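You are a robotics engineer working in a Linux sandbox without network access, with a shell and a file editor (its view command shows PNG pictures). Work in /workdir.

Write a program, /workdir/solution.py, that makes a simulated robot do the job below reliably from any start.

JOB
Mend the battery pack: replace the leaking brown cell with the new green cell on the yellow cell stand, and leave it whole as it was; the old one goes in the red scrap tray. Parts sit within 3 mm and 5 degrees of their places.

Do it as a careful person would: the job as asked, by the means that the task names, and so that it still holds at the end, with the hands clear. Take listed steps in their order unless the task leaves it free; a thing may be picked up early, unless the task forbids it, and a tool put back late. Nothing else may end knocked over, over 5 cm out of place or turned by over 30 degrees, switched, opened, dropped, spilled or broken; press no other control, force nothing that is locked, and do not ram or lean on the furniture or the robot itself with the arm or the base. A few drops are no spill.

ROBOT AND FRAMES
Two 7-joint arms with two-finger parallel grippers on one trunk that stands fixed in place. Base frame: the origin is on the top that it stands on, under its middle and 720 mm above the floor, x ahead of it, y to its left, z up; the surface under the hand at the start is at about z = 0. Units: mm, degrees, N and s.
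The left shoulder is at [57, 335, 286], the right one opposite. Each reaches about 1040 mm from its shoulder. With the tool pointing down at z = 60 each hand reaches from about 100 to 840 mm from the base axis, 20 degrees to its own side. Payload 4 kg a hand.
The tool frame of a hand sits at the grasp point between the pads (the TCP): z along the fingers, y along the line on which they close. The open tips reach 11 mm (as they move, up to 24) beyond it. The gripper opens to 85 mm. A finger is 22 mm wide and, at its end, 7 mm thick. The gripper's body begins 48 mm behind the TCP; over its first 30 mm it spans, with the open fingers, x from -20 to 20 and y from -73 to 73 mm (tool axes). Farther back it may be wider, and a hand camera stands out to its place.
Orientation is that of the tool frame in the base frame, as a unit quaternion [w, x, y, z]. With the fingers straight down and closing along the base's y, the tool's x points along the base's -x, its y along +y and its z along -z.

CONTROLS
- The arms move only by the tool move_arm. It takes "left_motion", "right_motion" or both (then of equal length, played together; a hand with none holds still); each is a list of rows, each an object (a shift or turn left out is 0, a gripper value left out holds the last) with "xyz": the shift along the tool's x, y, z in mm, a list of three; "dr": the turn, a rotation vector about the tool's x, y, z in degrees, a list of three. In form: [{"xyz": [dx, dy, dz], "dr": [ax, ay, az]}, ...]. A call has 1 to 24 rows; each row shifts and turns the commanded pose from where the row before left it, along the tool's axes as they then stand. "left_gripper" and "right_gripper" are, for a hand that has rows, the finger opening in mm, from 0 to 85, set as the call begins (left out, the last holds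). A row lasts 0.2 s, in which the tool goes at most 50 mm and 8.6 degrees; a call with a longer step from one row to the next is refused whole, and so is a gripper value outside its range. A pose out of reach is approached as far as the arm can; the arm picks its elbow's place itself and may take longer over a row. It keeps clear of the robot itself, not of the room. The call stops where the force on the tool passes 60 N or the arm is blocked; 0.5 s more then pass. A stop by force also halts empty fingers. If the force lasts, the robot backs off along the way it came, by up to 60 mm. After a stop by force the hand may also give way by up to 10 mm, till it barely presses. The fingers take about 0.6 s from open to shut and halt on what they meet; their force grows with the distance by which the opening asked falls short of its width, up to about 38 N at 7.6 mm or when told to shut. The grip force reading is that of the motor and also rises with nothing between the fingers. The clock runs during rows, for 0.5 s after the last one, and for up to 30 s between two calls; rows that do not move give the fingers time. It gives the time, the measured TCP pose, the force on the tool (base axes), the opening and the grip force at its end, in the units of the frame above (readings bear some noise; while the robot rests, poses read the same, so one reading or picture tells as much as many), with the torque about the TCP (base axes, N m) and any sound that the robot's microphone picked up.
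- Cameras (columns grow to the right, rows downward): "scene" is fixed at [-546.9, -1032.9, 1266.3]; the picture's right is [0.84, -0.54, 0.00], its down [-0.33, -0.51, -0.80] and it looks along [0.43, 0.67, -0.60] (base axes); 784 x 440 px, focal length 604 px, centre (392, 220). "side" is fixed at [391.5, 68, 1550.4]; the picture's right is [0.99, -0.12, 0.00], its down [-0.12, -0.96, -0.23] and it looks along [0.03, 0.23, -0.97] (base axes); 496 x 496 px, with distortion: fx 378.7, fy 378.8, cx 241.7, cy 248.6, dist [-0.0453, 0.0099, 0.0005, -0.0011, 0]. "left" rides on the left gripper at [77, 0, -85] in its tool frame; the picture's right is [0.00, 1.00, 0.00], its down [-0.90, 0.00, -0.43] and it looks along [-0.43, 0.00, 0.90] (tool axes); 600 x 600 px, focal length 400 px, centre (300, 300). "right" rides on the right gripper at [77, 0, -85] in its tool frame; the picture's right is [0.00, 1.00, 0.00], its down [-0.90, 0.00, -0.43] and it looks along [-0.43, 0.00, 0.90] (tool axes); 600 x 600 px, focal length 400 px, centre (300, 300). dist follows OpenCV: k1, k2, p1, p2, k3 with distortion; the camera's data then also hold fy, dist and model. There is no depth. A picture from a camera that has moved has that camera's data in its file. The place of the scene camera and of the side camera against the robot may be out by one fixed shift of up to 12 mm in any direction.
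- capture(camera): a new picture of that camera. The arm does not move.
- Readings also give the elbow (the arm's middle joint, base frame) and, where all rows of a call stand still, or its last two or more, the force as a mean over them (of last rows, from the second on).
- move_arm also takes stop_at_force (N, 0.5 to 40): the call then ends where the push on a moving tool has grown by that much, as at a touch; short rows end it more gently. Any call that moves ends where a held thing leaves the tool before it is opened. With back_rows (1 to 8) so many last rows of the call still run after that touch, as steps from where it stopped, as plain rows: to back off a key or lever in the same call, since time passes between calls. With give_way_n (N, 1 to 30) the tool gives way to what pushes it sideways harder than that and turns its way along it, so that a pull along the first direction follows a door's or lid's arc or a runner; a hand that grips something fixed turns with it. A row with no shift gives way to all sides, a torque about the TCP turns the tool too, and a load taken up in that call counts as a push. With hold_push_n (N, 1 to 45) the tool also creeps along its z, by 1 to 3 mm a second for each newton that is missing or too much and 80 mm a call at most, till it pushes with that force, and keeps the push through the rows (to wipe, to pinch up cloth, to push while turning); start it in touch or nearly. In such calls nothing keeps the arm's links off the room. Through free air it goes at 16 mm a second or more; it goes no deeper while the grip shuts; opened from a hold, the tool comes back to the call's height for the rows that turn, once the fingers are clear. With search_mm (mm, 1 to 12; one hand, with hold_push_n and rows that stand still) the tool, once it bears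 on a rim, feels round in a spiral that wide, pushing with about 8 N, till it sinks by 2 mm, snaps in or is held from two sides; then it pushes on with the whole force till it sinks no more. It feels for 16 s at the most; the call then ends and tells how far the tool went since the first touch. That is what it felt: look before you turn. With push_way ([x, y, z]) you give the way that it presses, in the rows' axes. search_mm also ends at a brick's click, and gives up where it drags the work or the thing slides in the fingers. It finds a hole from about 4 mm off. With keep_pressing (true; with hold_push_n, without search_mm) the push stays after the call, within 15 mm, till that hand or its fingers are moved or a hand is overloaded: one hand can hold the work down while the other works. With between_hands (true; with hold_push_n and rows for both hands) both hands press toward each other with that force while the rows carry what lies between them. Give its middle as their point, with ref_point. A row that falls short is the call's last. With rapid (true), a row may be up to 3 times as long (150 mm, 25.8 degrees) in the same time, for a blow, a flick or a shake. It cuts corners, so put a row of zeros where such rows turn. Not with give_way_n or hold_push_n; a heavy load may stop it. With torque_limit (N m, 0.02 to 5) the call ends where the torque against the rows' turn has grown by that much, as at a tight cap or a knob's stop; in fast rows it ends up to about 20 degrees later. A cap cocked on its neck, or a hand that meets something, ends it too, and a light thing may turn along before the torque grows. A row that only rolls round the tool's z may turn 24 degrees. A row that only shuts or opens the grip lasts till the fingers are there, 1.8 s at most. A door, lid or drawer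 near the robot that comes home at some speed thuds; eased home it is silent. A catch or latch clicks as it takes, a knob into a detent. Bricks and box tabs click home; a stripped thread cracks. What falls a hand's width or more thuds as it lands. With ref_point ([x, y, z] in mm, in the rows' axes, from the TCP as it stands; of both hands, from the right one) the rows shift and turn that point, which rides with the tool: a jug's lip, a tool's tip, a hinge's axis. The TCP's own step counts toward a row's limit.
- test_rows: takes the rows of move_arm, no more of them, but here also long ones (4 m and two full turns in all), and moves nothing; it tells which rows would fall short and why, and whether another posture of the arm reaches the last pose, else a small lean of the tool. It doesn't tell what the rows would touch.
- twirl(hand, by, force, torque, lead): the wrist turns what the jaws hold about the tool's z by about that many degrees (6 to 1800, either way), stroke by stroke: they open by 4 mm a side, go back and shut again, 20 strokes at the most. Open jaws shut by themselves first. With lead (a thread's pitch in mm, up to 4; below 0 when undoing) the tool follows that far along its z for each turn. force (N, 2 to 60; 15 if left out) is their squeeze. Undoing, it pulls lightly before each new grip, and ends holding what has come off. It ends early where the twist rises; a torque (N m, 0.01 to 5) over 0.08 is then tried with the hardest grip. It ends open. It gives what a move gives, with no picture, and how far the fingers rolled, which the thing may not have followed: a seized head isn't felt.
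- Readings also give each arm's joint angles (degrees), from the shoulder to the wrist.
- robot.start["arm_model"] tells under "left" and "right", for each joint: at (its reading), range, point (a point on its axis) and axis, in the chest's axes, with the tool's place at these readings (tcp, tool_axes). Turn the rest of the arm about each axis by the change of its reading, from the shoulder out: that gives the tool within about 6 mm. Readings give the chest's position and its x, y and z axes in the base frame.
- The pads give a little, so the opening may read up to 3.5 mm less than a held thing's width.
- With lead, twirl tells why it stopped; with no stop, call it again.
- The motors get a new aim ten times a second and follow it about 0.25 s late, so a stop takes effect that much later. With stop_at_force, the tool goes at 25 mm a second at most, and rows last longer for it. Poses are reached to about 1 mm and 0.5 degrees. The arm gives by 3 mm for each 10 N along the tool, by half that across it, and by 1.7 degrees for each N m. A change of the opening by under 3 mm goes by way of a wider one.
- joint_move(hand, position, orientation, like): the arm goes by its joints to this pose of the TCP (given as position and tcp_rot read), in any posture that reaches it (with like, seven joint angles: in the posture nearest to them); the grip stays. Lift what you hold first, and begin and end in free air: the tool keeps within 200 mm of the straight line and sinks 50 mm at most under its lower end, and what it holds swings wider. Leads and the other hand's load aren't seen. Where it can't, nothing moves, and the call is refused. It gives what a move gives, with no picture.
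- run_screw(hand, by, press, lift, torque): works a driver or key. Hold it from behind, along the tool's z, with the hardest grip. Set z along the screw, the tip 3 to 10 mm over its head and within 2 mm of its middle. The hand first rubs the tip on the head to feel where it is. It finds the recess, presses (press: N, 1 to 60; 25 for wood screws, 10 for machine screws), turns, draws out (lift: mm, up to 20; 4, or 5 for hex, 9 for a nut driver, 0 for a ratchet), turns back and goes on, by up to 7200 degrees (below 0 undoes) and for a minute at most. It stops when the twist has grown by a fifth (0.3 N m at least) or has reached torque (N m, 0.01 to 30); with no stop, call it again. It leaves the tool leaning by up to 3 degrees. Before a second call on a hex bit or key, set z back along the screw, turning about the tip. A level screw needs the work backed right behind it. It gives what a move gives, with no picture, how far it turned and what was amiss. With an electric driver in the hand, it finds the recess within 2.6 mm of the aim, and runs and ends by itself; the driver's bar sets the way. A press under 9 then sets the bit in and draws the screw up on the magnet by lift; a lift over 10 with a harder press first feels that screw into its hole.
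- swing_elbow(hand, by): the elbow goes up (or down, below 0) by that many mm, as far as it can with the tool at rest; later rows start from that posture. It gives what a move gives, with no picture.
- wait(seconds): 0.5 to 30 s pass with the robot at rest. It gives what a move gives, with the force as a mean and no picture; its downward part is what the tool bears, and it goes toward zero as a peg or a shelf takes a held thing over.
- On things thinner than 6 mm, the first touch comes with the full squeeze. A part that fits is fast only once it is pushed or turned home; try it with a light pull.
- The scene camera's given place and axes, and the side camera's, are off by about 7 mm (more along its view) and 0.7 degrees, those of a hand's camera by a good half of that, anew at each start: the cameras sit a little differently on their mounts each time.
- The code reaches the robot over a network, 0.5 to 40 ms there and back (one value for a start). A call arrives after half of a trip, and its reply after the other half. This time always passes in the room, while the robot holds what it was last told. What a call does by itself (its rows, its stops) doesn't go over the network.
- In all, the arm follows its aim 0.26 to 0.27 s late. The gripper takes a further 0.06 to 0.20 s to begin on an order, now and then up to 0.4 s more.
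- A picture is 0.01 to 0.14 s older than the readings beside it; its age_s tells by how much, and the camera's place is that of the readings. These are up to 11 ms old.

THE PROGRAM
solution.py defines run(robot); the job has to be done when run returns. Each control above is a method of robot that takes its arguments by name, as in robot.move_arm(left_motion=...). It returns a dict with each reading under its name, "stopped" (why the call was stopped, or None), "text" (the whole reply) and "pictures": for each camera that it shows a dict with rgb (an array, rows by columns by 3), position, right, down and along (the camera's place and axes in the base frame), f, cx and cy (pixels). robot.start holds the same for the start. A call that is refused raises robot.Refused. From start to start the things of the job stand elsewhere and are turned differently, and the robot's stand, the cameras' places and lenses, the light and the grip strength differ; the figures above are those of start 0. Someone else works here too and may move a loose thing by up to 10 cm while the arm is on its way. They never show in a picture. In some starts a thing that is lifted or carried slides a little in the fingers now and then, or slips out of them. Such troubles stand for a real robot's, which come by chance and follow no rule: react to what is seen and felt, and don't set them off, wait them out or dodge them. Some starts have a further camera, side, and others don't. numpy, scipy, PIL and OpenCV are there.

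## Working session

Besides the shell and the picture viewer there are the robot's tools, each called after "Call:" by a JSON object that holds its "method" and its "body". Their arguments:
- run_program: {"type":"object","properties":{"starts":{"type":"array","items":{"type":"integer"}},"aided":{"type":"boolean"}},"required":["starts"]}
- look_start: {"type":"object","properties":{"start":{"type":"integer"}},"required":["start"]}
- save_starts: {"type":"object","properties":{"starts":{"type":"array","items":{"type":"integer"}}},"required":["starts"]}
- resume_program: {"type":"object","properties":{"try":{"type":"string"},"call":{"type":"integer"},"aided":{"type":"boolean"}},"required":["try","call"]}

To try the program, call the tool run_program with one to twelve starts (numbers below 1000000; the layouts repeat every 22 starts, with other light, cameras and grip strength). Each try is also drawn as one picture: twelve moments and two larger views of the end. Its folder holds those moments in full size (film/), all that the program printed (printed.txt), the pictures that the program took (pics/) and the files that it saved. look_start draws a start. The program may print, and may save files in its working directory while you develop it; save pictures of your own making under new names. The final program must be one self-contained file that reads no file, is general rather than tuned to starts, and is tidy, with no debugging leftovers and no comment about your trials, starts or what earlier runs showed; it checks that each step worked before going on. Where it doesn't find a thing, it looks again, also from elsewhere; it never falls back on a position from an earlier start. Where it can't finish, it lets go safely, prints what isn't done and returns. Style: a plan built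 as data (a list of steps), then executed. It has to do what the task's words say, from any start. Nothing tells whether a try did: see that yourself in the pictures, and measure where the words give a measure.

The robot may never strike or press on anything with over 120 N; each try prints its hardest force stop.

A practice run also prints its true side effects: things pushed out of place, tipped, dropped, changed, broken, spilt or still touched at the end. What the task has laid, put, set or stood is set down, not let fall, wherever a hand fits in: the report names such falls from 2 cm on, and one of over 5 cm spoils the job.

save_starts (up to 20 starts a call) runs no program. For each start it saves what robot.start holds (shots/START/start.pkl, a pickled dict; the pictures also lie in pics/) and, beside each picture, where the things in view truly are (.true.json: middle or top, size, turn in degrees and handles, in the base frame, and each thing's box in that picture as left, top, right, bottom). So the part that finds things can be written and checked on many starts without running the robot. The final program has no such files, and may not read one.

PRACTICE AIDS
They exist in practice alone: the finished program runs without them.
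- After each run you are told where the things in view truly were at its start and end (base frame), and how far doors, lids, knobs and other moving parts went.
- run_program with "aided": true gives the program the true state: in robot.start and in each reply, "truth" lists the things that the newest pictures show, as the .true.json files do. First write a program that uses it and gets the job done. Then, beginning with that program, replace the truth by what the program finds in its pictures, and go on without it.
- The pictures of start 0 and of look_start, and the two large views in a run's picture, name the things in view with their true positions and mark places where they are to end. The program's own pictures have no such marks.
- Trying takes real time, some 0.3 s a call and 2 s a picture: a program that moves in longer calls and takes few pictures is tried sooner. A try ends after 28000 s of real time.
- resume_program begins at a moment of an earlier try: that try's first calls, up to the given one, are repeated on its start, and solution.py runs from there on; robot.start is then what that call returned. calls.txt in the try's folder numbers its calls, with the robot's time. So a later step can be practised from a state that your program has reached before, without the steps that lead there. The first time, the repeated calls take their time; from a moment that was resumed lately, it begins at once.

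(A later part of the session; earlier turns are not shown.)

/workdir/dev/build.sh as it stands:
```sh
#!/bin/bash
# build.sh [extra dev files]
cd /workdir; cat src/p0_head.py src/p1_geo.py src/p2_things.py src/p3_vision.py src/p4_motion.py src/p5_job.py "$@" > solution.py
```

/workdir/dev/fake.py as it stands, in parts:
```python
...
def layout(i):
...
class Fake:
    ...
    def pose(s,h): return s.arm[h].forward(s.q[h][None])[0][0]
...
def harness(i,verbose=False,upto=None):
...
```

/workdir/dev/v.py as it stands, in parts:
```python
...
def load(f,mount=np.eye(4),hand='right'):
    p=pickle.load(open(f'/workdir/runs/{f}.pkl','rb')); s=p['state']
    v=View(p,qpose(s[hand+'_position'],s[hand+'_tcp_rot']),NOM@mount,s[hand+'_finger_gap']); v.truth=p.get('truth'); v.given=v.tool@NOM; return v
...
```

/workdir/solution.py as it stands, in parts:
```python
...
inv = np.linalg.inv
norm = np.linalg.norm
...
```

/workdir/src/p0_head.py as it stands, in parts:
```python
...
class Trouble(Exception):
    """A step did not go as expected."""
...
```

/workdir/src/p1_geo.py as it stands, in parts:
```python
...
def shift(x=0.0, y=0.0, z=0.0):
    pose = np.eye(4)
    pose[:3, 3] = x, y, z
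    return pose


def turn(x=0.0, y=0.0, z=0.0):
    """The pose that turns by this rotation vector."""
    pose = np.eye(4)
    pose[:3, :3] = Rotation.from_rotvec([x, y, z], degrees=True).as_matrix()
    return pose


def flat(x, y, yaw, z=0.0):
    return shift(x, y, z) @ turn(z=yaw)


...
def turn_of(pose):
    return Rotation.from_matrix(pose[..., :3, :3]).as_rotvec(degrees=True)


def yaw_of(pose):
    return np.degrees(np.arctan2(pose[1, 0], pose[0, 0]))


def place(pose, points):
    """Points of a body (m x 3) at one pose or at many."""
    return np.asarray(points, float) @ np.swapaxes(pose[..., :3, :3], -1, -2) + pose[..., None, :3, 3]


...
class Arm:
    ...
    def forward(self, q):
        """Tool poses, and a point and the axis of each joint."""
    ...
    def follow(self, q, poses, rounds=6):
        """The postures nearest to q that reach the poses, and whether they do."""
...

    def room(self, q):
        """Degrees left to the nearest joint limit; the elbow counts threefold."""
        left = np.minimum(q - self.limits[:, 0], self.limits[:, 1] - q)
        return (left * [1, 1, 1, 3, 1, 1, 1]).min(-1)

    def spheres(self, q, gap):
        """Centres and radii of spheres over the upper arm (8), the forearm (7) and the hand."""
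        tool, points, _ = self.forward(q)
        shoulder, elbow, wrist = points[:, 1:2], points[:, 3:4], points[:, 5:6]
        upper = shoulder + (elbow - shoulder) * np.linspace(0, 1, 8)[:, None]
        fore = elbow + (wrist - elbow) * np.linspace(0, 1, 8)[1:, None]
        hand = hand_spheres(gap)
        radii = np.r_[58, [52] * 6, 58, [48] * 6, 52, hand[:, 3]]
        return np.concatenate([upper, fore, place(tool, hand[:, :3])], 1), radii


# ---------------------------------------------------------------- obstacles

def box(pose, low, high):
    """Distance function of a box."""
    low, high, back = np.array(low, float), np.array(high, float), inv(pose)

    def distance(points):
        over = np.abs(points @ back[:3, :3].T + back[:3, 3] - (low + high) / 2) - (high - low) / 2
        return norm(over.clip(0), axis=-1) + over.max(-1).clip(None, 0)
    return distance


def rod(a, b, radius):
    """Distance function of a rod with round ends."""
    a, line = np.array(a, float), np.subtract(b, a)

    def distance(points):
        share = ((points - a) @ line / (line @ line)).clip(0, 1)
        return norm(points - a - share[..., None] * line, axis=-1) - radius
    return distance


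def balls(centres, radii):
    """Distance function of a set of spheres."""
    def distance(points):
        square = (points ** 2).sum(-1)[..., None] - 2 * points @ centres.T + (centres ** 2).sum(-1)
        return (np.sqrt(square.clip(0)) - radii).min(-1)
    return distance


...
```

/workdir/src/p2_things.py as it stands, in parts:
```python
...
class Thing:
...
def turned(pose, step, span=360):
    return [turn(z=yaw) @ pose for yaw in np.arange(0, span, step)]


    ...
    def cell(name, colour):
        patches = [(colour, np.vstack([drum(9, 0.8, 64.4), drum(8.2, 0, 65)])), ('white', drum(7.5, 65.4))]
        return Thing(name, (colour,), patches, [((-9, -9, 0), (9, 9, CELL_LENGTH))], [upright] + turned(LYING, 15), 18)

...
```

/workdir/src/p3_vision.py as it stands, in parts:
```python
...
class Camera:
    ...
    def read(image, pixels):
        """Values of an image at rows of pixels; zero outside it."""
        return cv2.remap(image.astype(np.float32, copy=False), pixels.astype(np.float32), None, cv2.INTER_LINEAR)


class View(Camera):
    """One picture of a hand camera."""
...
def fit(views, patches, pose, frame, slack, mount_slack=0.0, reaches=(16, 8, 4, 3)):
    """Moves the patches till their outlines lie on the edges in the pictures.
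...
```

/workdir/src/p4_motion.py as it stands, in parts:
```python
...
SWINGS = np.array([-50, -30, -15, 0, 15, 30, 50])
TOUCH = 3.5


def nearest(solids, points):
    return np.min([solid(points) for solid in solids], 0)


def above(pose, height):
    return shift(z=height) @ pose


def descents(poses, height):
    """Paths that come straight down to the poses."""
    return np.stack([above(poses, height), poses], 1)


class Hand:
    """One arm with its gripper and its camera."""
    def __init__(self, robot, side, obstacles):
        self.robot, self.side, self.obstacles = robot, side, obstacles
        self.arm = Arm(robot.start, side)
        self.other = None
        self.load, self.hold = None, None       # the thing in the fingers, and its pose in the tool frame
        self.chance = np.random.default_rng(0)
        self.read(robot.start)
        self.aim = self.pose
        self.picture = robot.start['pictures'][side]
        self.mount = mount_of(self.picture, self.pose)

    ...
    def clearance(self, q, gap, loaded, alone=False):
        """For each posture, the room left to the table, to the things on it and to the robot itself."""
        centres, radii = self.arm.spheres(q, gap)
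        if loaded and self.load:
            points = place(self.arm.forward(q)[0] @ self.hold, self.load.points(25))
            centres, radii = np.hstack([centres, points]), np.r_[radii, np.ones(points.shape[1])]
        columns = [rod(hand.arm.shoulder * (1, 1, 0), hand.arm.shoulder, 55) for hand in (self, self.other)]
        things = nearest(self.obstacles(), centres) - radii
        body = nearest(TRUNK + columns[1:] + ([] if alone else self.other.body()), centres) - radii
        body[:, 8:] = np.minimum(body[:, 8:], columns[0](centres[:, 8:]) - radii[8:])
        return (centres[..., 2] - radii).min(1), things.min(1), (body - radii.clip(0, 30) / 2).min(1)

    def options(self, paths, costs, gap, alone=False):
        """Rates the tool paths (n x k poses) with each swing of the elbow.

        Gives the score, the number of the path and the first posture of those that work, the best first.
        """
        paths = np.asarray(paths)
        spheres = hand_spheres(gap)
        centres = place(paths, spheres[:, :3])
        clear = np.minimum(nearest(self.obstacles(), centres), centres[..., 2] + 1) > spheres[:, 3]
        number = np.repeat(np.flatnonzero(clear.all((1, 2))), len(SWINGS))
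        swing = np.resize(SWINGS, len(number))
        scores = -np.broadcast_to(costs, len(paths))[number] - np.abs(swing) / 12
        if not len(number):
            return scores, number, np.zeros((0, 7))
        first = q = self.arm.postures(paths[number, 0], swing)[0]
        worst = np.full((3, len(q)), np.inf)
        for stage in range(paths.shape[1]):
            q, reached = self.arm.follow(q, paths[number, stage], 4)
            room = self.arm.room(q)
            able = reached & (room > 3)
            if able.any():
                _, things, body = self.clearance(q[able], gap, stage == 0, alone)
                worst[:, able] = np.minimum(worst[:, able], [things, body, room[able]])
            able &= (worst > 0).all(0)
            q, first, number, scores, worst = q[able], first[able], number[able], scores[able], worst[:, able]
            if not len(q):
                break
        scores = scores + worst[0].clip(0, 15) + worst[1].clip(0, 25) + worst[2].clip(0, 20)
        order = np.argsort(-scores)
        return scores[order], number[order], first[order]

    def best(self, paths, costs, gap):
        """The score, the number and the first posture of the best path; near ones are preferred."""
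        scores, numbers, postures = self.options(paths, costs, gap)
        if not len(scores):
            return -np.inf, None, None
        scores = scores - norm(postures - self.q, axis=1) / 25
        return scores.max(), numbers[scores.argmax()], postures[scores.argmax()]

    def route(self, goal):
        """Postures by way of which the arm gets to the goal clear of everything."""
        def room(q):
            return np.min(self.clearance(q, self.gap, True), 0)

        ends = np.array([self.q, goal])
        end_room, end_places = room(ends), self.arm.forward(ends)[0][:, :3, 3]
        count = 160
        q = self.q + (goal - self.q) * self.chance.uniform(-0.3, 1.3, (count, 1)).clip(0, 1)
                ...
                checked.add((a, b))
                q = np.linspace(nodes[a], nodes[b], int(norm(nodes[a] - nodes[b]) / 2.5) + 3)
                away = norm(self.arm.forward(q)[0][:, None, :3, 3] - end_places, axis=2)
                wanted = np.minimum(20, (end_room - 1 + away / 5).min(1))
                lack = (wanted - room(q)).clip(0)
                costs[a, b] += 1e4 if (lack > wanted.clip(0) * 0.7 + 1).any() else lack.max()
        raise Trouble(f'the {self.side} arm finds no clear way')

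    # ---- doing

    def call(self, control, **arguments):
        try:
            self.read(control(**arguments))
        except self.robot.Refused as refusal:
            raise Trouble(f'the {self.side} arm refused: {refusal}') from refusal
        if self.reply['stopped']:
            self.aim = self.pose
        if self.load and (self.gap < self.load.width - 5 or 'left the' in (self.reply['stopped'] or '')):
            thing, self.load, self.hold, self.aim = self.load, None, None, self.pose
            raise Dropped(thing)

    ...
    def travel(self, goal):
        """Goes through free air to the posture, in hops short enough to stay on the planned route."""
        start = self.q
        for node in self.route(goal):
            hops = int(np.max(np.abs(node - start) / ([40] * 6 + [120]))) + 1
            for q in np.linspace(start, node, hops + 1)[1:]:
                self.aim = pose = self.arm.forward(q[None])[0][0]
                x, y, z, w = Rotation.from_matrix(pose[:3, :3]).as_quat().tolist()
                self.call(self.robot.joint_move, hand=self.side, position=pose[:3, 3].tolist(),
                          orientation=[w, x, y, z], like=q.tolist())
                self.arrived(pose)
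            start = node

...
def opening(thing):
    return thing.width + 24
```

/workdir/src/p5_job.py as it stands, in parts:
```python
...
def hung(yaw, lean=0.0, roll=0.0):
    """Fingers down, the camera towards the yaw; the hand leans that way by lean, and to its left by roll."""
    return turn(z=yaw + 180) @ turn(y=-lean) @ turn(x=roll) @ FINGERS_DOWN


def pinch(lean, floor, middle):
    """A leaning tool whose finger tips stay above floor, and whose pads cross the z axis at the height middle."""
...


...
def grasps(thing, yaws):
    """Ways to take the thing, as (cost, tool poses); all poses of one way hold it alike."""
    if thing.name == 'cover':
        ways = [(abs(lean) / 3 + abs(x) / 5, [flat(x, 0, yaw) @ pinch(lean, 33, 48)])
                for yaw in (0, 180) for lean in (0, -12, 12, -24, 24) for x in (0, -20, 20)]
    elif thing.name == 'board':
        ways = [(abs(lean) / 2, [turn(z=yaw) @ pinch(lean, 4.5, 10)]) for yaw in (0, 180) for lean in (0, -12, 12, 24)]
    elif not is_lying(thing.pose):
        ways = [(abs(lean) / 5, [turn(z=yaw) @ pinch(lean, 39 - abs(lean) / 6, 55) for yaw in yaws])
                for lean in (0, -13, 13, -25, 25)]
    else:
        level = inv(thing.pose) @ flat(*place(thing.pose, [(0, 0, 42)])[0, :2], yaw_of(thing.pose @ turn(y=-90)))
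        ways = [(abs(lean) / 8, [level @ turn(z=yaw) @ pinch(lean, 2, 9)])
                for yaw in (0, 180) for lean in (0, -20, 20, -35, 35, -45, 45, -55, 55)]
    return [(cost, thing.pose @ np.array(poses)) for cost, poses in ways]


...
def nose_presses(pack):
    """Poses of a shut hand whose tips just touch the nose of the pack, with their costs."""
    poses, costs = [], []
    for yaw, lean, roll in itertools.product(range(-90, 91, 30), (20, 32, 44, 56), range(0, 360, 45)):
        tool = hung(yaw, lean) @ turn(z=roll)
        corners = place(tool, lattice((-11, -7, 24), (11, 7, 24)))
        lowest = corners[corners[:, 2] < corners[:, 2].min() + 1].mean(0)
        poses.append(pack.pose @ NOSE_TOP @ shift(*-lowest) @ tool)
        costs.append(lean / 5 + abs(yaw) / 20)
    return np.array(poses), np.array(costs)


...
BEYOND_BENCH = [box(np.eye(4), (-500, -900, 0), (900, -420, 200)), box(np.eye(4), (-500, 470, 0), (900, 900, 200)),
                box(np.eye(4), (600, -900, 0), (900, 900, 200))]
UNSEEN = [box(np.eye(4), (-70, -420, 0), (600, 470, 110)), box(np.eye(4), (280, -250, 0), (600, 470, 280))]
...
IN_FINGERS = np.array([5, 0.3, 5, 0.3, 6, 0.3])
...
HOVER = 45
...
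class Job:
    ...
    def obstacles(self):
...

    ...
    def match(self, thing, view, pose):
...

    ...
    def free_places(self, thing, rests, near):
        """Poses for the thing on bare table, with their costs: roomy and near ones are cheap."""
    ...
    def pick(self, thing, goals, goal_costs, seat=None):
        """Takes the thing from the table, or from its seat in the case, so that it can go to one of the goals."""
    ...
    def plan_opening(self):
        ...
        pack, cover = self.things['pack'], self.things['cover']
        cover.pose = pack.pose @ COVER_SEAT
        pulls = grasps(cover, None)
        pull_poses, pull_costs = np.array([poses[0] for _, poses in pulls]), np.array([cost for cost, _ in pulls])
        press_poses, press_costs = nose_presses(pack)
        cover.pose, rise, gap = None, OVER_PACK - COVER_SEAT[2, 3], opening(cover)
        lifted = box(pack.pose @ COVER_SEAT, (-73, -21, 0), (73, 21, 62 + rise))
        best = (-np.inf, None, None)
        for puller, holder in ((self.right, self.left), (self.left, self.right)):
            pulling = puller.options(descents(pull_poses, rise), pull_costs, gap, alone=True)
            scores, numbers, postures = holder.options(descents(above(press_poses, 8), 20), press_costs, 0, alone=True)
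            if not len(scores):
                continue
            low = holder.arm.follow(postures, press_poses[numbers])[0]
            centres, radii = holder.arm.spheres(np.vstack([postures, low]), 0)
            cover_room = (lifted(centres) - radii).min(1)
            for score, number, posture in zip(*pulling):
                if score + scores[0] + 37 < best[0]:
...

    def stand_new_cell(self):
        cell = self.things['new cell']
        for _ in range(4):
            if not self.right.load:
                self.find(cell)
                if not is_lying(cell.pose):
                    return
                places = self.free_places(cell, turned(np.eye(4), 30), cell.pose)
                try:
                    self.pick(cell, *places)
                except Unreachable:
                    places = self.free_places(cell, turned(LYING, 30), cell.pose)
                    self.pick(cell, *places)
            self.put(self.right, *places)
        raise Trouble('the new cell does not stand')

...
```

```bash
cd /workdir; cat > dev/t.py <<'E'
__name__='x'
exec(open('dev/fake.py').read())
job=harness(0)
h=job.left
print(h.q,h.pose[:3,3],h.clearance(h.q[None],h.gap,True), job.right.pose[:3,3])
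poses = np.array([shift(*RESTS[h.side]) @ hung(yaw) for yaw in range(0, 360, 30)])
s,n,g=h.best(poses[:,None],0,h.gap); print(g,h.clearance(g[None],h.gap,True))
q=np.linspace(h.q,g,15); print(np.c_[h.arm.forward(q)[0][:,:3,3],np.transpose(h.clearance(q,h.gap,True))])
print([round(float(s(h.arm.spheres(h.q[None],h.gap)[0]).min())) for s in job.obstacles()])
E
python dev/t.py
```

```text
0 cpu13 sim91 calls45 pics10 hold l56 gapH38 l^cover:0 v[ 330 -200]l0t0 !!! set the cover aside: the left arm finds no clear way
[63. 49. -0. 69.  0. 62. 87.] [ 330. -200.  102.] (array([84.]), array([27.]), array([128.])) [ 380. -430.  380.]
[-44.  18.   0.  67.  -0.  94.  74.] (array([228.]), array([103.]), array([255.]))
[[ 330. -200.  102.   84.   27.  128.]
 [ 395. -155.  125.  108.   41.  148.]
 [ 453. -102.  149.  131.  -10.  193.]
 [ 502.  -41.  172.  154.  -61.  255.]
 [ 541.   25.  195.  177.  -51.  258.]
 [ 569.   95.  217.  199.  -21.  258.]
 [ 587.  168.  239.  222.    5.  258.]
 [ 594.  241.  261.  228.   26.  258.]
 [ 590.  313.  282.  228.   41.  258.]
 [ 575.  383.  303.  228.   52.  258.]
 [ 551.  448.  324.  228.   80.  257.]
 [ 518.  507.  344.  228.  102.  257.]
 [ 478.  560.  363.  228.  102.  256.]
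 [ 431.  604.  382.  228.  102.  256.]
 [ 380.  640.  400.  228.  103.  255.]]
[105, 229, 227, 217, 232, 32, 288, 217, 222, 222, 224, 131, 137, 206, 171, 162, 241]
```

```bash
cd /workdir; python - <<'E'
s=open('src/p4_motion.py').read()
a=s.index("    def route(self, goal):"); b=s.index("    # ---- doing")
s=s[:a]+'''    def room(self, q):
        return np.min(self.clearance(q, self.gap, True), 0)

    def waypoints(self, goal, height, count=20):
        """Clear postures about that high over the direct way to the goal."""
        q = self.q + (goal - self.q) * np.linspace(-0.3, 1.3, count)[:, None].clip(0, 1)
        poses = self.arm.forward(q)[0]
        poses[:, :3, 3] += height * (self.chance.normal(0, (0.25, 0.25, 0.2), (count, 3)) + (0, 0, 1))
        q, reached = self.arm.follow(q, poses, 8)
        return q[reached & (self.arm.room(q) > 3) & (self.room(q) > 10)]

    def cheapest_way(self, nodes):
        """The best way from the first posture to the second by way of the others: its cost, its lack of room, its stops.

        20 mm of room are wanted all along; near the ends, what the ends have will do.
        """
        places, end_room = self.arm.forward(nodes)[0][:, :3, 3], self.room(nodes[:2])
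        lengths = 1 + np.abs(nodes[:, None] - nodes).max(2) / 20 + norm(places[:, None] - places, axis=2) / 100
        lacks = np.full(lengths.shape, np.nan)
        for _ in range(40):
            costs, before = dijkstra(lengths + np.nan_to_num(lacks), indices=0, return_predecessors=True)
            path = [1]
            while path[0] != 0:
                path.insert(0, before[path[0]])
            unchecked = [leg for leg in zip(path, path[1:]) if np.isnan(lacks[leg])]
            if not unchecked:
                return costs[1], lacks[path[:-1], path[1:]].max(), nodes[path[1:]]
            for a, b in unchecked:
                q = np.linspace(nodes[a], nodes[b], int(norm(nodes[a] - nodes[b]) / 2.5) + 3)
                away = norm(self.arm.forward(q)[0][:, None, :3, 3] - places[:2], axis=2)
                wanted = np.minimum(20, (end_room - 1 + away / 5).min(1))
                lack = (wanted - self.room(q)).clip(0)
                lacks[a, b] = BLOCKED if (lack > wanted.clip(0) * 0.7 + 1).any() else lack.max()
        return BLOCKED, BLOCKED, None

    def route(self, goal):
        """Postures by way of which the arm gets to the goal, clear of everything and no higher than need be."""
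        ways = []
        for height in (30, 70, 130, 200, 280, 360, 100, 200, 300):
            ways.append(self.cheapest_way(np.vstack([self.q, goal, self.waypoints(goal, height)])))
            if ways[-1][1] < 3:
                break
        cost, _, stops = min(ways, key=lambda way: way[0])
        if cost >= BLOCKED:
            raise Trouble(f'the {self.side} arm finds no clear way')
        return stops

'''+s[b:]
s=s.replace("TOUCH = 3.5\n","TOUCH = 3.5\nBLOCKED = 1e4\n")
open('src/p4_motion.py','w').write(s)
s=open('src/p5_job.py').read()
s=s.replace("costs.append(lean / 5 + abs(yaw) / 20)","costs.append(lean ** 2 / 150 + abs(yaw) / 20)")
open('src/p5_job.py','w').write(s)
E
python dev/fake.py 0; (python dev/fake.py 1 2 3 4 5 6 7 8 9 10 > dev/f1.txt 2>&1 &  python dev/fake.py 11 12 13 14 15 16 17 18 19 20 21 > dev/f2.txt 2>&1; wait); cat dev/f1.txt dev/f2.txt
```

```text
raise the hands: cpu 0.0 sim 9
find the things on the bench: cpu 0.1 sim 5
calibrate the hand camera: cpu 0.5 sim 19
pull the cover off: cpu 5.6 sim 47
set the cover aside: cpu 1.9 sim 23
set the contact board aside: cpu 1.0 sim 26
find the leaking cell: cpu 0.2 sim 6
put the leaking cell in the scrap tray: cpu 1.4 sim 31
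stand the new cell upright: cpu 0.0 sim 0
fit the new cell: cpu 0.9 sim 32
fit the contact board: cpu 0.4 sim 24
fit the cover: cpu 1.5 sim 30
take the hands away: cpu 0.0 sim 7
0 cpu13 sim259 calls135 pics21 hold l56 gapH38 l^cover:0 v[ 330 -200]l0t0 r^board:0 v[205 275]l0t0 r^old cell:0 v[  36 -198]l62t62 r^new cell:0 v[149  43]l0t0 r^board:0 v[155  65]l0t0 r^cover:0 v[155  65]l0t0
1 cpu5 sim52 calls23 pics8 hold l44 gapH27 !!! pull the cover off: the left arm finds no clear way
2 cpu14 sim166 calls84 pics16 hold l32 gapH36 r^cover:0 v[ 380 -225]l0t0 r^board:0 v[230 300]l0t0 r^old cell:13 v[  36 -198]l49t62 r^new cell:0 !!! stand the new cell upright: the right hand cannot reach its place
3 cpu7 sim36 calls18 pics8 hold l32 gapH24 !!! pull the cover off: the left arm finds no clear way
4 cpu13 sim235 calls125 pics21 hold l44 gapH10 r^cover:0 v[ 355 -150]l0t0 r^board:24 v[ 55 125]l24t0 r^old cell:25 v[119 -28]l37t62 r^new cell:13 v[121 211]l13t0 r^board:12 v[ 99 217]l12t0 r^cover:12 v[ 99 217]l12t0
5 cpu11 sim249 calls132 pics21 hold l44 gapH27 l^cover:0 v[230  50]l0t0 r^board:12 v[ 330 -175]l12t0 r^old cell:0 v[  36 -198]l62t62 r^new cell:25 v[122  38]l25t0 r^board:12 v[121  61]l12t0 r^cover:0 v[121  61]l0t0
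6 cpu16 sim239 calls127 pics21 hold l56 gapH33 r^cover:0 v[205 300]l0t0 r^board:0 v[ 330 -250]l0t0 r^old cell:25 v[132  34]l37t62 r^new cell:13 v[117 194]l13t0 r^board:12 v[ 95 202]l12t0 r^cover:0 v[ 95 202]l0t0
7 cpu8 sim39 calls19 pics8 hold l32 gapH33 !!! pull the cover off: the left arm finds no clear way
8 cpu16 sim272 calls134 pics21 hold l32 gapH41 l^cover:0 v[ 330 -250]l0t0 r^board:0 v[205 225]l0t0 r^old cell:13 v[  36 -198]l49t62 r^new cell:13 v[148  56]l13t0 r^board:0 v[132  72]l0t0 r^cover:0 v[132  72]l0t0
9 cpu17 sim256 calls126 pics21 hold l32 gapH37 r^cover:12 v[ 30 150]l12t0 r^board:0 v[ 330 -225]l0t0 r^old cell:13 v[  36 -198]l49t62 r^new cell:0 v[170 155]l0t0 r^board:0 v[152 170]l0t0 r^cover:0 v[152 170]l0t0
10 cpu4 sim47 calls21 pics8 hold l44 gapH18 !!! pull the cover off: the left arm finds no clear way
11 cpu17 sim254 calls128 pics21 hold l44 gapH59 l^cover:0 v[ 330 -225]l0t0 r^board:0 v[155 225]l0t0 r^old cell:13 v[  36 -198]l49t62 r^new cell:0 v[197  35]l0t0 r^board:0 v[201  58]l0t0 r^cover:0 v[201  58]l0t0
12 cpu17 sim247 calls132 pics23 hold l32 gapH37 r^cover:12 v[ 330 -225]l12t0 r^board:0 v[ 30 150]l0t0 r^old cell:13 v[  36 -198]l49t62 r^new cell:0 v[ 458 -191]l0t90 r^new cell:0 v[ 455 -242]l0t90 r^new cell:0 v[ 463 -175]l0t90 r^new cell:0 v[ 455 -242]l0t90 !!! stand the new cell upright: the new cell does not stand
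13 cpu5 sim41 calls20 pics8 hold l44 gapH29 !!! pull the cover off: the left arm finds no clear way
14 cpu21 sim293 calls140 pics21 hold l32 gapH37 r^cover:12 v[ 355 -175]l12t0 r^board:0 v[ 355 -275]l0t0 r^old cell:13 v[  36 -198]l49t62 r^new cell:13 v[113  89]l13t0 r^board:0 v[108 111]l0t0 r^cover:0 v[108 111]l0t0
15 cpu16 sim240 calls123 pics21 hold l32 gapH22 r^cover:0 v[ 55 125]l0t0 r^board:0 v[ 330 -225]l0t0 r^old cell:13 v[  36 -198]l49t62 r^new cell:0 v[173 191]l0t0 r^board:0 v[154 204]l0t0 r^cover:0 v[154 204]l0t0
16 cpu3 sim45 calls20 pics8 hold l44 gapH27 !!! pull the cover off: the left arm finds no clear way
17 cpu15 sim230 calls130 pics21 hold l44 gapH25 r^cover:12 v[ 380 -175]l12t0 r^board:12 v[  5 175]l12t0 r^old cell:13 v[  36 -198]l49t62 r^new cell:0 v[125 152]l0t0 r^board:12 v[132 174]l12t0 r^cover:0 v[132 174]l0t0
18 cpu15 sim267 calls134 pics21 hold l44 gapH40 l^cover:12 v[ 355 -200]l12t0 r^board:0 v[180 175]l0t0 r^old cell:0 v[  36 -198]l62t62 r^new cell:25 v[140  27]l25t0 r^board:12 v[126  46]l12t0 r^cover:12 v[126  46]l12t0
19 cpu17 sim264 calls136 pics21 hold l44 gapH59 l^cover:0 v[ 330 -225]l0t0 r^board:0 v[ 80 175]l0t0 r^old cell:13 v[  36 -198]l49t62 r^new cell:0 v[200  29]l0t0 r^board:0 v[202  52]l0t0 r^cover:0 v[202  52]l0t0
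20 cpu16 sim224 calls127 pics21 hold l44 gapH56 r^cover:0 v[ 330 -250]l0t0 r^board:0 v[ 30 150]l0t0 r^old cell:13 v[  36 -198]l49t62 r^new cell:0 v[144 120]l0t0 r^board:0 v[141 143]l0t0 r^cover:0 v[141 143]l0t0
21 cpu6 sim37 calls18 pics8 hold l32 gapH37 !!! pull the cover off: the left arm finds no clear way
```

```bash
cd /workdir; python - <<'E'
s=open('src/p4_motion.py').read()
a=s.index("    def waypoints(self"); b=s.index("    def cheapest_way")
s=s[:a]+'''    def waypoints(self, goal, height, spread, count=24):
        """Clear postures scattered about that high over the direct way to the goal."""
        q = self.q + (goal - self.q) * np.linspace(-0.3, 1.3, count)[:, None].clip(0, 1)
        poses = self.arm.forward(q)[0]
        poses[:, :3, 3] += self.chance.normal((0, 0, height), spread, (count, 3))
        q, reached = self.arm.follow(q + self.chance.normal(0, spread / 6, q.shape), poses, 8)
        return q[reached & (self.arm.room(q) > 3) & (self.room(q) > 10)]

'''+s[b:]
s=s.replace('''        for height in (30, 70, 130, 200, 280, 360, 100, 200, 300):
            ways.append(self.cheapest_way(np.vstack([self.q, goal, self.waypoints(goal, height)])))
            if ways[-1][1] < 3:
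                break
''','''        for height, spread in [(30, 10), (70, 20), (130, 35), (200, 50), (280, 60), (360, 80)] + [(60, 90), (180, 130)] * 4:
            ways.append(self.cheapest_way(np.vstack([self.q, goal, self.waypoints(goal, height, spread)])))
            if min(lack for _, lack, _ in ways) < 2 + len(ways):
                break
''')
s=s.replace("""        things = nearest(self.obstacles(), centres) - radii
""","""        things = np.minimum(nearest(self.obstacles(), centres), centres[..., 2] + 1e3 * (radii < 13)) - radii
""")
s=s.replace("""        number = np.repeat(np.flatnonzero(clear.all((1, 2))), len(SWINGS))
""","""        leans = np.degrees(np.arccos((-paths[:, 0, 2, 2]).clip(-1, 1)))
        number = np.repeat(np.flatnonzero(clear.all((1, 2)) & (leans < 66)), len(SWINGS))
""")
s=s.replace("""scores = -np.broadcast_to(costs, len(paths))[number] - np.abs(swing) / 12""","""scores = -(costs + leans ** 2 / 300)[number] - np.abs(swing) / 12""")
open('src/p4_motion.py','w').write(s)
s=open('src/p5_job.py').read()
s=s.replace("""                    places = self.free_places(cell, turned(LYING, 30), cell.pose)
                    self.pick(cell, *places)
""","""                    places = self.handy_places(cell)
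                    self.pick(cell, *places)
""")
s=s.replace("""    def stand_new_cell(self):""",'''    def handy_places(self, cell):
        """Places to lay the cell from which a leaning hand can take it up."""
        poses, costs = self.free_places(cell, turned(LYING, 30), cell.pose)
        grip = inv(LYING) @ shift(x=42 - CELL_LENGTH / 2) @ pinch(45, 2, 9)
        scores, numbers, _ = self.right.options(descents(poses @ grip, HOVER), costs, opening(cell))
        numbers, first = np.unique(numbers, return_index=True)
        both = np.concatenate([poses[numbers], poses[numbers] @ turn(z=180)])
        return both, np.tile(60 - scores[first], 2)

    def stand_new_cell(self):''')
s=s.replace("costs.append(lean ** 2 / 150 + abs(yaw) / 20)","costs.append(lean ** 2 / 200 + abs(yaw) / 20)")
open('src/p5_job.py','w').write(s)
E
(python dev/fake.py 1 2 3 7 > dev/f1.txt 2>&1 &  python dev/fake.py 10 12 13 16 21 > dev/f2.txt 2>&1; wait); cat dev/f1.txt dev/f2.txt
```

```text
1 cpu14 sim266 calls135 pics21 hold l44 gapH27 r^cover:0 v[ 80 175]l0t0 r^board:0 v[ 330 -250]l0t0 r^old cell:25 v[  36 -198]l37t62 r^new cell:0 v[124  10]l0t0 r^board:0 v[132  31]l0t0 r^cover:0 v[132  31]l0t0
2 cpu19 sim312 calls158 pics25 hold l32 gapH36 r^cover:0 v[ 380 -225]l0t0 r^board:0 v[230 300]l0t0 r^old cell:13 v[  36 -198]l49t62 r^new cell:0 v[127  16]l0t90 r^new cell:45 v[ 30 200]l45t0 r^new cell:0 v[175 109]l0t0 r^board:0 v[159 125]l0t0 r^cover:0 v[159 125]l0t0
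3 cpu7 sim36 calls18 pics8 hold l32 gapH24 !!! pull the cover off: the left arm finds no clear way
7 cpu10 sim40 calls20 pics8 hold l32 gapH33 !!! pull the cover off: the left arm finds no clear way
10 cpu5 sim47 calls21 pics8 hold l44 gapH18 !!! pull the cover off: the left arm finds no clear way
12 cpu24 sim318 calls162 pics25 hold l32 gapH37 r^cover:12 v[ 330 -225]l12t0 r^board:0 v[ 30 150]l0t0 r^old cell:13 v[  36 -198]l49t62 r^new cell:0 v[ 414 -147]l0t90 r^new cell:45 v[ 455 -300]l45t0 r^new cell:0 v[152 105]l0t0 r^board:0 v[145 127]l0t0 r^cover:0 v[145 127]l0t0
13 cpu6 sim41 calls20 pics8 hold l44 gapH29 !!! pull the cover off: the left arm finds no clear way
16 cpu7 sim36 calls19 pics8 hold l32 gapH55 !!! pull the cover off: the left arm finds no clear way
21 cpu8 sim37 calls18 pics8 hold l32 gapH37 !!! pull the cover off: the left arm finds no clear way
```

```bash
cd /workdir; cat > dev/t.py <<'E'
__name__='x'
exec(open('dev/fake.py').read())
ro=Hand.route
def route(s,goal):
    try: return ro(s,goal)
    except Trouble:
        T=s.arm.forward(goal[None]); print(s.side,'goal',goal,'tcp',T[0][0,:3,3],'elbow',T[1][0,3],'wrist',T[1][0,5],'clear',np.ravel(s.clearance(goal[None],s.gap,True)))
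        o=s.other.arm.forward(s.other.q[None]); print('other tcp',o[0][0,:3,3],'elbow',o[1][0,3],'wrist',o[1][0,5])
        q=goal[None]
        for d in range(0,300,30):
            q,ok=s.arm.follow(q,(T[0][0]@shift(z=-d))[None]); print(d,np.ravel(s.clearance(q,s.gap,True)),end=';')
        print(); raise
Hand.route=route
for i in (3,7,10,13,16,21): harness(i,upto=4)
E
python dev/t.py
```

```text
left goal [102.  46.  43. 112. -17.  64. -50.] tcp [177.  88.  77.] elbow [  6.  30. 576.] wrist [183. -76. 340.] clear [53.  7.  6.]
other tcp [174. 187. 149.] elbow [182. -89. 609.] wrist [174. 187. 459.]
0 [53.  7.  6.];30 [79. 23.  6.];60 [104.  44.  -0.];90 [129.  71. -24.];120 [155.  95. -48.];150 [180. 107. -72.];180 [206. 107. -95.];210 [ 228.  107. -109.];240 [228. 107. -96.];270 [228. 107. -87.];
3 cpu8 sim36 calls18 pics8 hold l32 gapH24 !!! pull the cover off: the left arm finds no clear way
left goal [ 92.  43.  22. 104.  -2.  64. -63.] tcp [178.  45.  77.] elbow [ 56.  41. 591.] wrist [ 158. -118.  340.] clear [53.  7. 13.]
other tcp [190. 143. 149.] elbow [ 253. -130.  602.] wrist [190. 143. 458.]
0 [53.  7. 13.];30 [79. 23.  2.];60 [104.  44. -25.];90 [129.  71. -51.];120 [155. 100. -75.];150 [180. 107. -92.];180 [206. 107. -88.];210 [228. 107. -81.];240 [228. 106. -81.];270 [228. 106. -83.];
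7 cpu10 sim40 calls20 pics8 hold l32 gapH33 !!! pull the cover off: the left arm finds no clear way
left goal [139.  38.   0. 138.  47.  46.  48.] tcp [ 62. 118.  79.] elbow [-134.  155.  616.] wrist [-151.  148.  302.] clear [55.  7. 32.]
other tcp [126. 192. 149.] elbow [ 98. -77. 620.] wrist [126. 192. 459.]
0 [55.  7. 32.];30 [76. 18. 32.];60 [98. 34. 32.];90 [120.  60.  32.];120 [141.  88.  32.];150 [163. 110.  32.];180 [184. 110.  32.];210 [206. 110.  32.];240 [228. 110.  32.];270 [228. 110.  32.];
10 cpu6 sim47 calls21 pics8 hold l44 gapH18 !!! pull the cover off: the left arm finds no clear way
left goal [ 99.  54.   0.  83.  19.  83. -72.] tcp [100. -43.  75.] elbow [ 13.  -9. 531.] wrist [ -26. -217.  298.] clear [53.  9.  9.]
other tcp [161.  41. 149.] elbow [ 107. -179.  676.] wrist [161.  41. 459.]
0 [53.  9.  9.];30 [75. 30. 12.];60 [96. 53. 12.];90 [118.  80.   7.];120 [139. 107.  -5.];150 [161. 107. -12.];180 [183. 107. -18.];210 [204. 107. -21.];240 [226. 107. -32.];270 [228. 107. -12.];
13 cpu6 sim41 calls20 pics8 hold l44 gapH29 !!! pull the cover off: the left arm finds no clear way
left goal [136.  31.   0. 137.  30.  42. 101.] tcp [ 20. 151.  77.] elbow [-92. 177. 647.] wrist [-144.  137.  340.] clear [53.  7. 41.]
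other tcp [118. 160. 149.] elbow [ 93. -99. 636.] wrist [118. 160. 459.]
0 [53.  7. 41.];30 [79. 23. 40.];60 [104.  44.  40.];90 [129.  71.  41.];120 [155. 100.  42.];150 [180. 110.  43.];180 [206. 110.  44.];210 [228. 110.  45.];240 [228. 110.  46.];270 [228. 110.  47.];
16 cpu6 sim36 calls19 pics8 hold l32 gapH55 !!! pull the cover off: the left arm finds no clear way
left goal [102.  46.  43. 112. -14.  61. -47.] tcp [191.  90.  77.] elbow [  3.  32. 577.] wrist [180. -73. 340.] clear [53.  7. 27.]
other tcp [198. 189. 149.] elbow [192. -89. 605.] wrist [198. 189. 459.]
0 [53.  7. 27.];30 [79. 23. 20.];60 [104.  44.  -1.];90 [129.  71. -26.];120 [155.  90. -54.];150 [180. 104. -79.];180 [206. 107. -99.];210 [ 228.  107. -106.];240 [228. 107. -88.];270 [228. 107. -87.];
21 cpu8 sim37 calls18 pics8 hold l32 gapH37 !!! pull the cover off: the left arm finds no clear way
```

```bash
cd /workdir; cat > dev/t.py <<'E'
__name__='x'
exec(open('dev/fake.py').read())
def study(i):
    R=Fake(i); P=layout(i); self=Job(R); self.surveyed=True
    for k,v in P.items(): self.things[k].pose=v
    pack, cover = self.things['pack'], self.things['cover']
    ways=[(yaw,lean,x) for yaw in (0,180) for lean in (0,-12,12,-24,24,-36,36) for x in (0,-20,20,-40,40)]
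    pull_poses=np.array([pack.pose@COVER_SEAT@flat(x,0,yaw)@pinch(lean,40-abs(lean)/4,52) for yaw,lean,x in ways]); pull_costs=np.array([abs(l)/6+abs(x)/8 for y,l,x in ways])
    press_poses, press_costs = nose_presses(pack); rise=62; gap=66
    lifted = box(pack.pose @ COVER_SEAT, (-73, -21, 0), (73, 21, 62 + rise))
    out=f'{i:2d} {P["pack"][:2,3]} {yaw_of(P["pack"]):5.0f}'
    for puller, holder in ((self.left, self.right),):
        best=(-np.inf,)
        pulling = puller.options(descents(pull_poses, rise), pull_costs, gap, alone=True)
        scores, numbers, postures = holder.options(descents(above(press_poses, 8), 20), press_costs, 0, alone=True)
        if not len(scores): out+=' no holder'; continue
        low = holder.arm.follow(postures, press_poses[numbers])[0]
        centres, radii = holder.arm.spheres(np.vstack([postures, low]), 0)
        cover_room = (lifted(centres) - radii).min(1)
        for score, number, posture in zip(*pulling):
            if score + scores[0] + 37 < best[0]: break
            q = puller.arm.follow([posture] * 2, descents(pull_poses[[number]], rise)[0])[0]
            spheres, sizes = puller.arm.spheres(q, gap)
            room = balls(spheres.reshape(-1, 3), np.tile(sizes + sizes.clip(0, 50) / 5, 2))(centres) - radii
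            room = np.minimum(room.min(1), cover_room * 2).reshape(2, -1).min(0)
            totals = np.where(room > 5, score + scores + 1.5 * room.clip(0, 25), -np.inf); c=totals.argmax()
            if totals[c]>best[0]:
                H=inv(pack.pose)@press_poses[numbers[c]]
                best=(totals[c],ways[number],f'qroom {puller.arm.room(q).min():.0f} clr',np.min(puller.clearance(q,gap,False,True),1)[1:],'hold',f'lean{np.degrees(np.arccos(-H[2,2])):.0f} az{np.degrees(np.arctan2(-H[1,2],-H[0,2])):.0f} qroom {holder.arm.room(low[c]):.0f}',np.ravel(holder.clearance(postures[[c]],0,False,True))[1:],f'mutual {room[c]:.0f}')
        out+=f' {len(pulling[0])}x{len(scores)} '+' '.join(f'{b:.0f}' if isinstance(b,float) else str(b) for b in best)
    print(out,flush=True)
for i in sys.argv[1:]: study(int(i))
E
(python dev/t.py 0 1 2 3 4 5 6 7 8 9 10 > dev/f1.txt 2>&1 &  python dev/t.py 11 12 13 14 15 16 17 18 19 20 21 > dev/f2.txt 2>&1; wait); cat dev/f1.txt dev/f2.txt
```

```text
 0 [155.  65.]  -106 224x164 106 (0, 0, 0) qroom 34 clr [11. 45.] hold lean56 az60 qroom 23 [ 9. 58.] mutual 17
 1 [132.  31.]  -111 174x26 80 (180, 0, -20) qroom 32 clr [11. 28.] hold lean56 az90 qroom 58 [ 3. 42.] mutual 6
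 2 [159. 125.]   -45 199x309 115 (180, -12, 0) qroom 26 clr [11. 68.] hold lean32 az-0 qroom 48 [  7. 122.] mutual 13
 3 [174. 187.]   -88 147x349 109 (180, -24, -20) qroom 23 clr [11. 53.] hold lean32 az-0 qroom 22 [ 7. 74.] mutual 13
 4 [ 99. 217.]   -15 69x395 85 (180, -36, 0) qroom 21 clr [10. 22.] hold lean56 az-60 qroom 39 [ 9. 75.] mutual 13
 5 [121.  61.]   -88 174x163 109 (0, 0, -20) qroom 21 clr [11. 27.] hold lean44 az60 qroom 44 [ 7. 50.] mutual 15
 6 [ 95. 202.]   -20 87x506 93 (180, -36, 0) qroom 23 clr [10. 35.] hold lean56 az-30 qroom 61 [  9. 124.] mutual 18
 7 [190. 143.]   -97 188x334 106 (180, -12, 0) qroom 19 clr [10. 96.] hold lean44 az60 qroom 27 [  7. 101.] mutual 15
 8 [132.  72.]   -45 252x180 116 (180, 0, 20) qroom 22 clr [10. 32.] hold lean32 az-0 qroom 52 [  7. 108.] mutual 13
 9 [152. 170.]   -40 177x283 114 (180, -12, 0) qroom 19 clr [11. 42.] hold lean32 az-0 qroom 39 [  7. 128.] mutual 13
10 [126. 192.]  -128 76x105 91 (180, -24, 20) qroom 20 clr [10. 28.] hold lean56 az-60 qroom 39 [ 9. 27.] mutual 17
11 [201.  58.]   -99 263x188 111 (0, 0, 0) qroom 47 clr [10. 77.] hold lean44 az60 qroom 30 [  7. 111.] mutual 15
12 [145. 127.]   -73 186x124 106 (180, -12, 0) qroom 27 clr [11. 58.] hold lean32 az-0 qroom 12 [ 7. 40.] mutual 13
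13 [161.  41.]  -126 361x26 82 (180, 0, 0) qroom 47 clr [11. 50.] hold lean56 az90 qroom 35 [ 3. 42.] mutual 6
14 [108. 111.]   -78 169x128 104 (180, -12, 0) qroom 30 clr [10. 34.] hold lean44 az30 qroom 23 [ 7. 57.] mutual 13
15 [154. 204.]   -35 159x362 107 (180, -12, 20) qroom 16 clr [11. 33.] hold lean32 az-0 qroom 34 [  7. 144.] mutual 13
16 [118. 160.]  -175 130x156 104 (180, 24, -20) qroom 20 clr [11. 70.] hold lean44 az-0 qroom 26 [ 9. 59.] mutual 18
17 [132. 174.]  -109 130x160 100 (180, -24, 0) qroom 24 clr [11. 58.] hold lean44 az60 qroom 36 [ 7. 34.] mutual 12
18 [126.  46.]   -54 254x214 112 (180, -12, 20) qroom 27 clr [11. 26.] hold lean44 az-0 qroom 20 [  9. 109.] mutual 18
19 [202.  52.]   -94 265x265 111 (0, 0, 0) qroom 50 clr [10. 76.] hold lean44 az60 qroom 63 [  7. 120.] mutual 15
20 [141. 143.]   -83 182x295 107 (180, -12, 0) qroom 22 clr [11. 61.] hold lean44 az60 qroom 63 [ 7. 79.] mutual 15
21 [198. 189.]   -94 160x275 112 (180, -12, 20) qroom 19 clr [10. 82.] hold lean32 az-0 qroom 22 [ 7. 82.] mutual 13
```

```bash
cd /workdir; python - <<'E'
s=open('src/p4_motion.py').read()
s=s.replace("""        self.chance = np.random.default_rng(0)
""","""        self.goal, self.shunned = None, []      # the posture last made for, and those that led to trouble
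        self.chance = np.random.default_rng(0)
""")
s=s.replace("""        order = np.argsort(-scores)
""","""        for posture in self.shunned:
            scores -= (25 - norm(first - posture, axis=1) / 2).clip(0)
        order = np.argsort(-scores)
""")
s=s.replace("""        start = self.q
        for node in self.route(goal):""","""        start, self.goal = self.q, goal
        for node in self.route(goal):""")
s=s.replace("""            raise Trouble(f'the {self.side} arm finds no clear way')""","""            raise self.balk('finds no clear way')""")
s=s.replace("""            raise Trouble(f'the {self.side} arm refused: {refusal}') from refusal""","""            raise self.balk(f'refuses: {refusal}') from refusal""")
s=s.replace("""            self.aim = self.pose
            raise Trouble(f'the {self.side} hand stopped {distance:.0f} mm short')""","""            raise self.balk(f'stopped {distance:.0f} mm short')""")
s=s.replace("""    def call(self, control""","""    def balk(self, why):
        self.aim = self.pose
        self.shunned += [self.goal] * (self.goal is not None)
        return Trouble(f'the {self.side} arm {why}')

    def call(self, control""")
open('src/p4_motion.py','w').write(s)
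s=open('src/p5_job.py').read()
s=s.replace("""        ways = [(abs(lean) / 3 + abs(x) / 5, [flat(x, 0, yaw) @ pinch(lean, 33, 48)])
                for yaw in (0, 180) for lean in (0, -12, 12, -24, 24) for x in (0, -20, 20)]""","""        ways = [(abs(lean) / 5 + abs(x) / 5, [flat(x, 0, yaw) @ pinch(lean, 33, 48)])
                for yaw in (0, 180) for lean in (0, -12, 12, -24, 24, -36) for x in (0, -20, 20, -36, 36)]""")
s=s.replace("""        for puller, holder in ((self.right, self.left), (self.left, self.right)):
            pulling = puller.options(descents(pull_poses, rise), pull_costs, gap, alone=True)""","""        for puller, holder, crossing in ((self.left, self.right, 0), (self.right, self.left, 15)):
            pulling = puller.options(descents(pull_poses, rise), pull_costs + crossing, gap, alone=True)""")
s=s.replace("""                box(np.eye(4), (600, -900, 0), (900, 900, 200))]""","""                box(np.eye(4), (600, -900, 0), (900, 900, 200)), box(np.eye(4), (-900, -900, 0), (-180, 900, 900))]""")
open('src/p5_job.py','w').write(s)
E
(python dev/fake.py 0 1 2 3 4 5 6 7 8 9 10 > dev/f1.txt 2>&1 &  python dev/fake.py 11 12 13 14 15 16 17 18 19 20 21 > dev/f2.txt 2>&1; wait); cat dev/f1.txt dev/f2.txt | cut -c1-210
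cat > dev/dbg.py <<'E'


# ======== development only
import pickle, time as _time
np.set_printoptions(precision=1, suppress=True, linewidth=200)
_N = {'pack': 'pack cover', 'case': 'battery pack case', 'cover': 'pack cover', 'board': 'blue contact board', 'tray': 'red scrap tray',
      'stand': 'yellow cell stand', 'leaflet': 'leaflet', 'new cell': 'green cell', 'old cell': 'brown'}
_C = {'pack': (0, 0, 61), 'case': (17.5, 0, 39), 'cover': (0, 0, 31), 'board': (0, 0, 7), 'tray': (0, 0, 3), 'stand': (0, 0, 10),
      'leaflet': (24, 0, 162.5), 'new cell': (0, 0, 32.5), 'old cell': (0, 0, 32.5)}
_S = dict(n=0, truth=None, t=0)
def _ps(T): return np.r_[T[:3, 3], turn_of(T)]
def _err(thing, pose):
    c = place(pose, [_C[thing.name]])[0]
    ts = [t for t in _S['truth'] or [] if _N[thing.name] in t['name'] and ('centre' in t or 'top' in t)]
    if not ts: return f'{c} yaw {yaw_of(pose):.1f}'
    t = min(ts, key=lambda t: norm(np.array(t.get('centre', t.get('top'))) - c))
    return f"{c} err {c - t.get('centre', t.get('top'))} yaw {yaw_of(pose):.1f}/{t.get('yaw')} tilt {np.degrees(np.arccos(min(1, pose[2, 2]))):.1f}/{t.get('tilt')}"
def _look(self):
    r = self.robot.capture(camera=self.side); p = r['pictures'][self.side]; _S['truth'] = r.get('truth'); _S['n'] += 1
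    job = _S['job']
    pickle.dump(dict(picture=p, tool=self.pose, mount=self.mount, gap=self.gap, truth=r.get('truth'), side=self.side, load=self.load and self.load.name, hold=self.hold,
                     poses={k: t.pose for k, t in job.things.items()}), open(f"look_{_S['n']:02d}.pkl", 'wb'))
    return View(p, self.pose, self.mount, self.gap)
Hand.look = _look
_sight = Job.sight
def sight(self, thing, view, *a, **k):
    ok = _sight(self, thing, view, *a, **k)
    m = self.match(thing, view, thing.pose) if ok else None
    print(f"  #{_S['n']} {thing.name}", f'{m.share:.2f} n{m.count} ' + _err(thing, thing.pose) if ok else 'NOT SEEN'); return ok
Job.sight = sight
_ch = Job.check_hold
def check_hold(self, hand, view):
    h0 = hand.hold; free = view.free.copy(); _ch(self, hand, view); f2 = view.free; view.free = free
    m = fit([view], hand.load.patches, view.tool @ hand.hold, view.tool, IN_FINGERS); view.free = f2
    print(f"  #{_S['n']} held {hand.load.name} {m.share:.2f} n{m.count} d", _ps(hand.hold @ inv(h0)), _err(hand.load, view.tool @ hand.hold))
Job.check_hold = check_hold
_call = Hand.call
def call(self, control, **k):
    try: _call(self, control, **k)
    finally:
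        L = self.reply; _S['t'] = L['time']
        extra = [l[:130] for l in L['text'].split('\n') if l.startswith(('heard', 'out of', 'warn')) or 'reach' in l]
        if L['stopped'] or extra:
            print(f"   t{L['time']:.0f} {self.side} {self.pose[:3, 3]} F{self.force} gap {self.gap}", ('touch' if 'as was asked' in L['stopped'] else L['stopped'][:200]) if L['stopped'] else '', *extra)
Hand.call = call
_grasp = Hand.grasp
def grasp(self, thing):
    _grasp(self, thing); print(f'   grasp {self.side} {thing.name} gap {self.gap} tcp {self.pose[:3, 3]} lean {np.degrees(np.arccos(-self.pose[2, 2])):.0f} F{self.force}')
Hand.grasp = grasp
_init = Job.__init__
def init(self, robot): _init(self, robot); _S['job'] = self
Job.__init__ = init
def _wrap(title, step):
    def f(job, *a):
        print(f"== {title} t{_S['t']:.0f}"); m = job.right.mount; step(job, *a)
        if job.right.mount is not m: print('  mount', _ps(inv(m) @ job.right.mount).round(2).tolist(), _err(job.things['pack'], job.things['pack'].pose))
    return f
PLAN = [(t, _wrap(t, s), *a) for t, s, *a in PLAN]
E
dev/build.sh dev/dbg.py
```

```text
0 cpu16 sim241 calls129 pics21 hold l56 gapH38 l^cover:0 v[ 330 -200]l0t0 r^board:0 v[205 275]l0t0 r^old cell:13 v[  36 -207]l49t62 r^new cell:0 v[149  43]l0t0 r^board:0 v[155  65]l0t0 r^cover:0 v[155  65]l0t0
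1 cpu18 sim266 calls135 pics21 hold l44 gapH27 r^cover:0 v[ 80 175]l0t0 r^board:0 v[ 330 -250]l0t0 r^old cell:25 v[  36 -198]l37t62 r^new cell:0 v[124  10]l0t0 r^board:0 v[132  31]l0t0 r^cover:0 v[132  31]l0t0
2 cpu18 sim329 calls162 pics25 hold l32 gapH37 l^cover:12 v[ 355 -225]l12t0 r^board:0 v[205 275]l0t0 r^old cell:13 v[  36 -198]l49t62 r^new cell:0 v[127  16]l0t90 r^new cell:45 v[ 30 200]l45t0 r^new cell:0 v[17
3 cpu23 sim244 calls134 pics21 hold l32 gapH31 l^cover:24 v[ 330 -225]l24t0 r^board:0 v[ 55 150]l0t0 r^old cell:13 v[  36 -198]l49t62 r^new cell:0 v[175 164]l0t0 r^board:0 v[174 187]l0t0 r^cover:0 v[174 187]l0t
4 cpu20 sim282 calls136 pics21 hold l56 gapH21 l^cover:36 v[ 355 -175]l36t0 r^board:12 v[ 55 125]l12t0 r^old cell:25 v[119 -28]l37t62 r^new cell:13 v[121 211]l13t0 r^board:12 v[ 99 217]l12t0 r^cover:12 v[ 99 21
5 cpu12 sim252 calls134 pics21 hold l44 gapH27 l^cover:0 v[230  50]l0t0 r^board:12 v[ 330 -175]l12t0 r^old cell:25 v[  36 -198]l37t62 r^new cell:25 v[122  38]l25t0 r^board:12 v[121  61]l12t0 r^cover:0 v[121  61
6 cpu18 sim263 calls129 pics21 hold l44 gapH23 l^cover:36 v[255 325]l36t0 r^board:0 v[255 175]l0t0 r^old cell:25 v[132  34]l37t62 r^new cell:13 v[117 194]l13t0 r^board:12 v[ 95 202]l12t0 r^cover:0 v[ 95 202]l0t
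7 cpu22 sim241 calls130 pics21 hold l44 gapH39 l^cover:12 v[ 355 -125]l12t0 r^board:0 v[ 55 150]l0t0 r^old cell:13 v[  36 -198]l49t62 r^new cell:13 v[187 120]l13t0 r^board:0 v[190 143]l0t0 r^cover:0 v[190 143]l
8 cpu15 sim271 calls134 pics21 hold l32 gapH41 l^cover:0 v[ 330 -250]l0t0 r^board:0 v[230 225]l0t0 r^old cell:13 v[  36 -198]l49t62 r^new cell:13 v[148  56]l13t0 r^board:0 v[132  72]l0t0 r^cover:12 v[132  72]l1
9 cpu18 sim257 calls128 pics21 hold l32 gapH37 l^cover:12 v[ 330 -250]l12t0 r^board:0 v[ 55 125]l0t0 r^old cell:13 v[  36 -198]l49t62 r^new cell:0 v[170 155]l0t0 r^board:0 v[152 170]l0t0 r^cover:0 v[152 170]l0t
10 cpu4 sim49 calls22 pics8 hold l32 gapH22 !!! pull the cover off: the left arm finds no clear way
11 cpu17 sim255 calls126 pics21 hold l44 gapH59 l^cover:0 v[ 330 -225]l0t0 r^board:0 v[155 225]l0t0 r^old cell:13 v[  36 -198]l49t62 r^new cell:0 v[197  35]l0t0 r^board:0 v[201  58]l0t0 r^cover:0 v[201  58]l0t0
Traceback (most recent call last):
  File "<string>", line 1167, in stand_new_cell
  File "<string>", line 981, in pick
Unreachable: the new cell cannot be taken to its place

During handling of the above exception, another exception occurred:

Traceback (most recent call last):
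  File "/workdir/dev/fake.py", line 82, in <module>
    for i in sys.argv[1:]: harness(int(i),len(sys.argv)==2)
                           ~~~~~~~^^^^^^^^^^^^^^^^^^^^^^^^^
  File "/workdir/dev/fake.py", line 76, in harness
    try: step(job,*a)
         ~~~~^^^^^^^^
  File "<string>", line 1170, in stand_new_cell
  File "<string>", line 979, in pick
  File "<string>", line 965, in plan_grasp
ValueError: zero-size array to reduction operation minimum which has no identity
```

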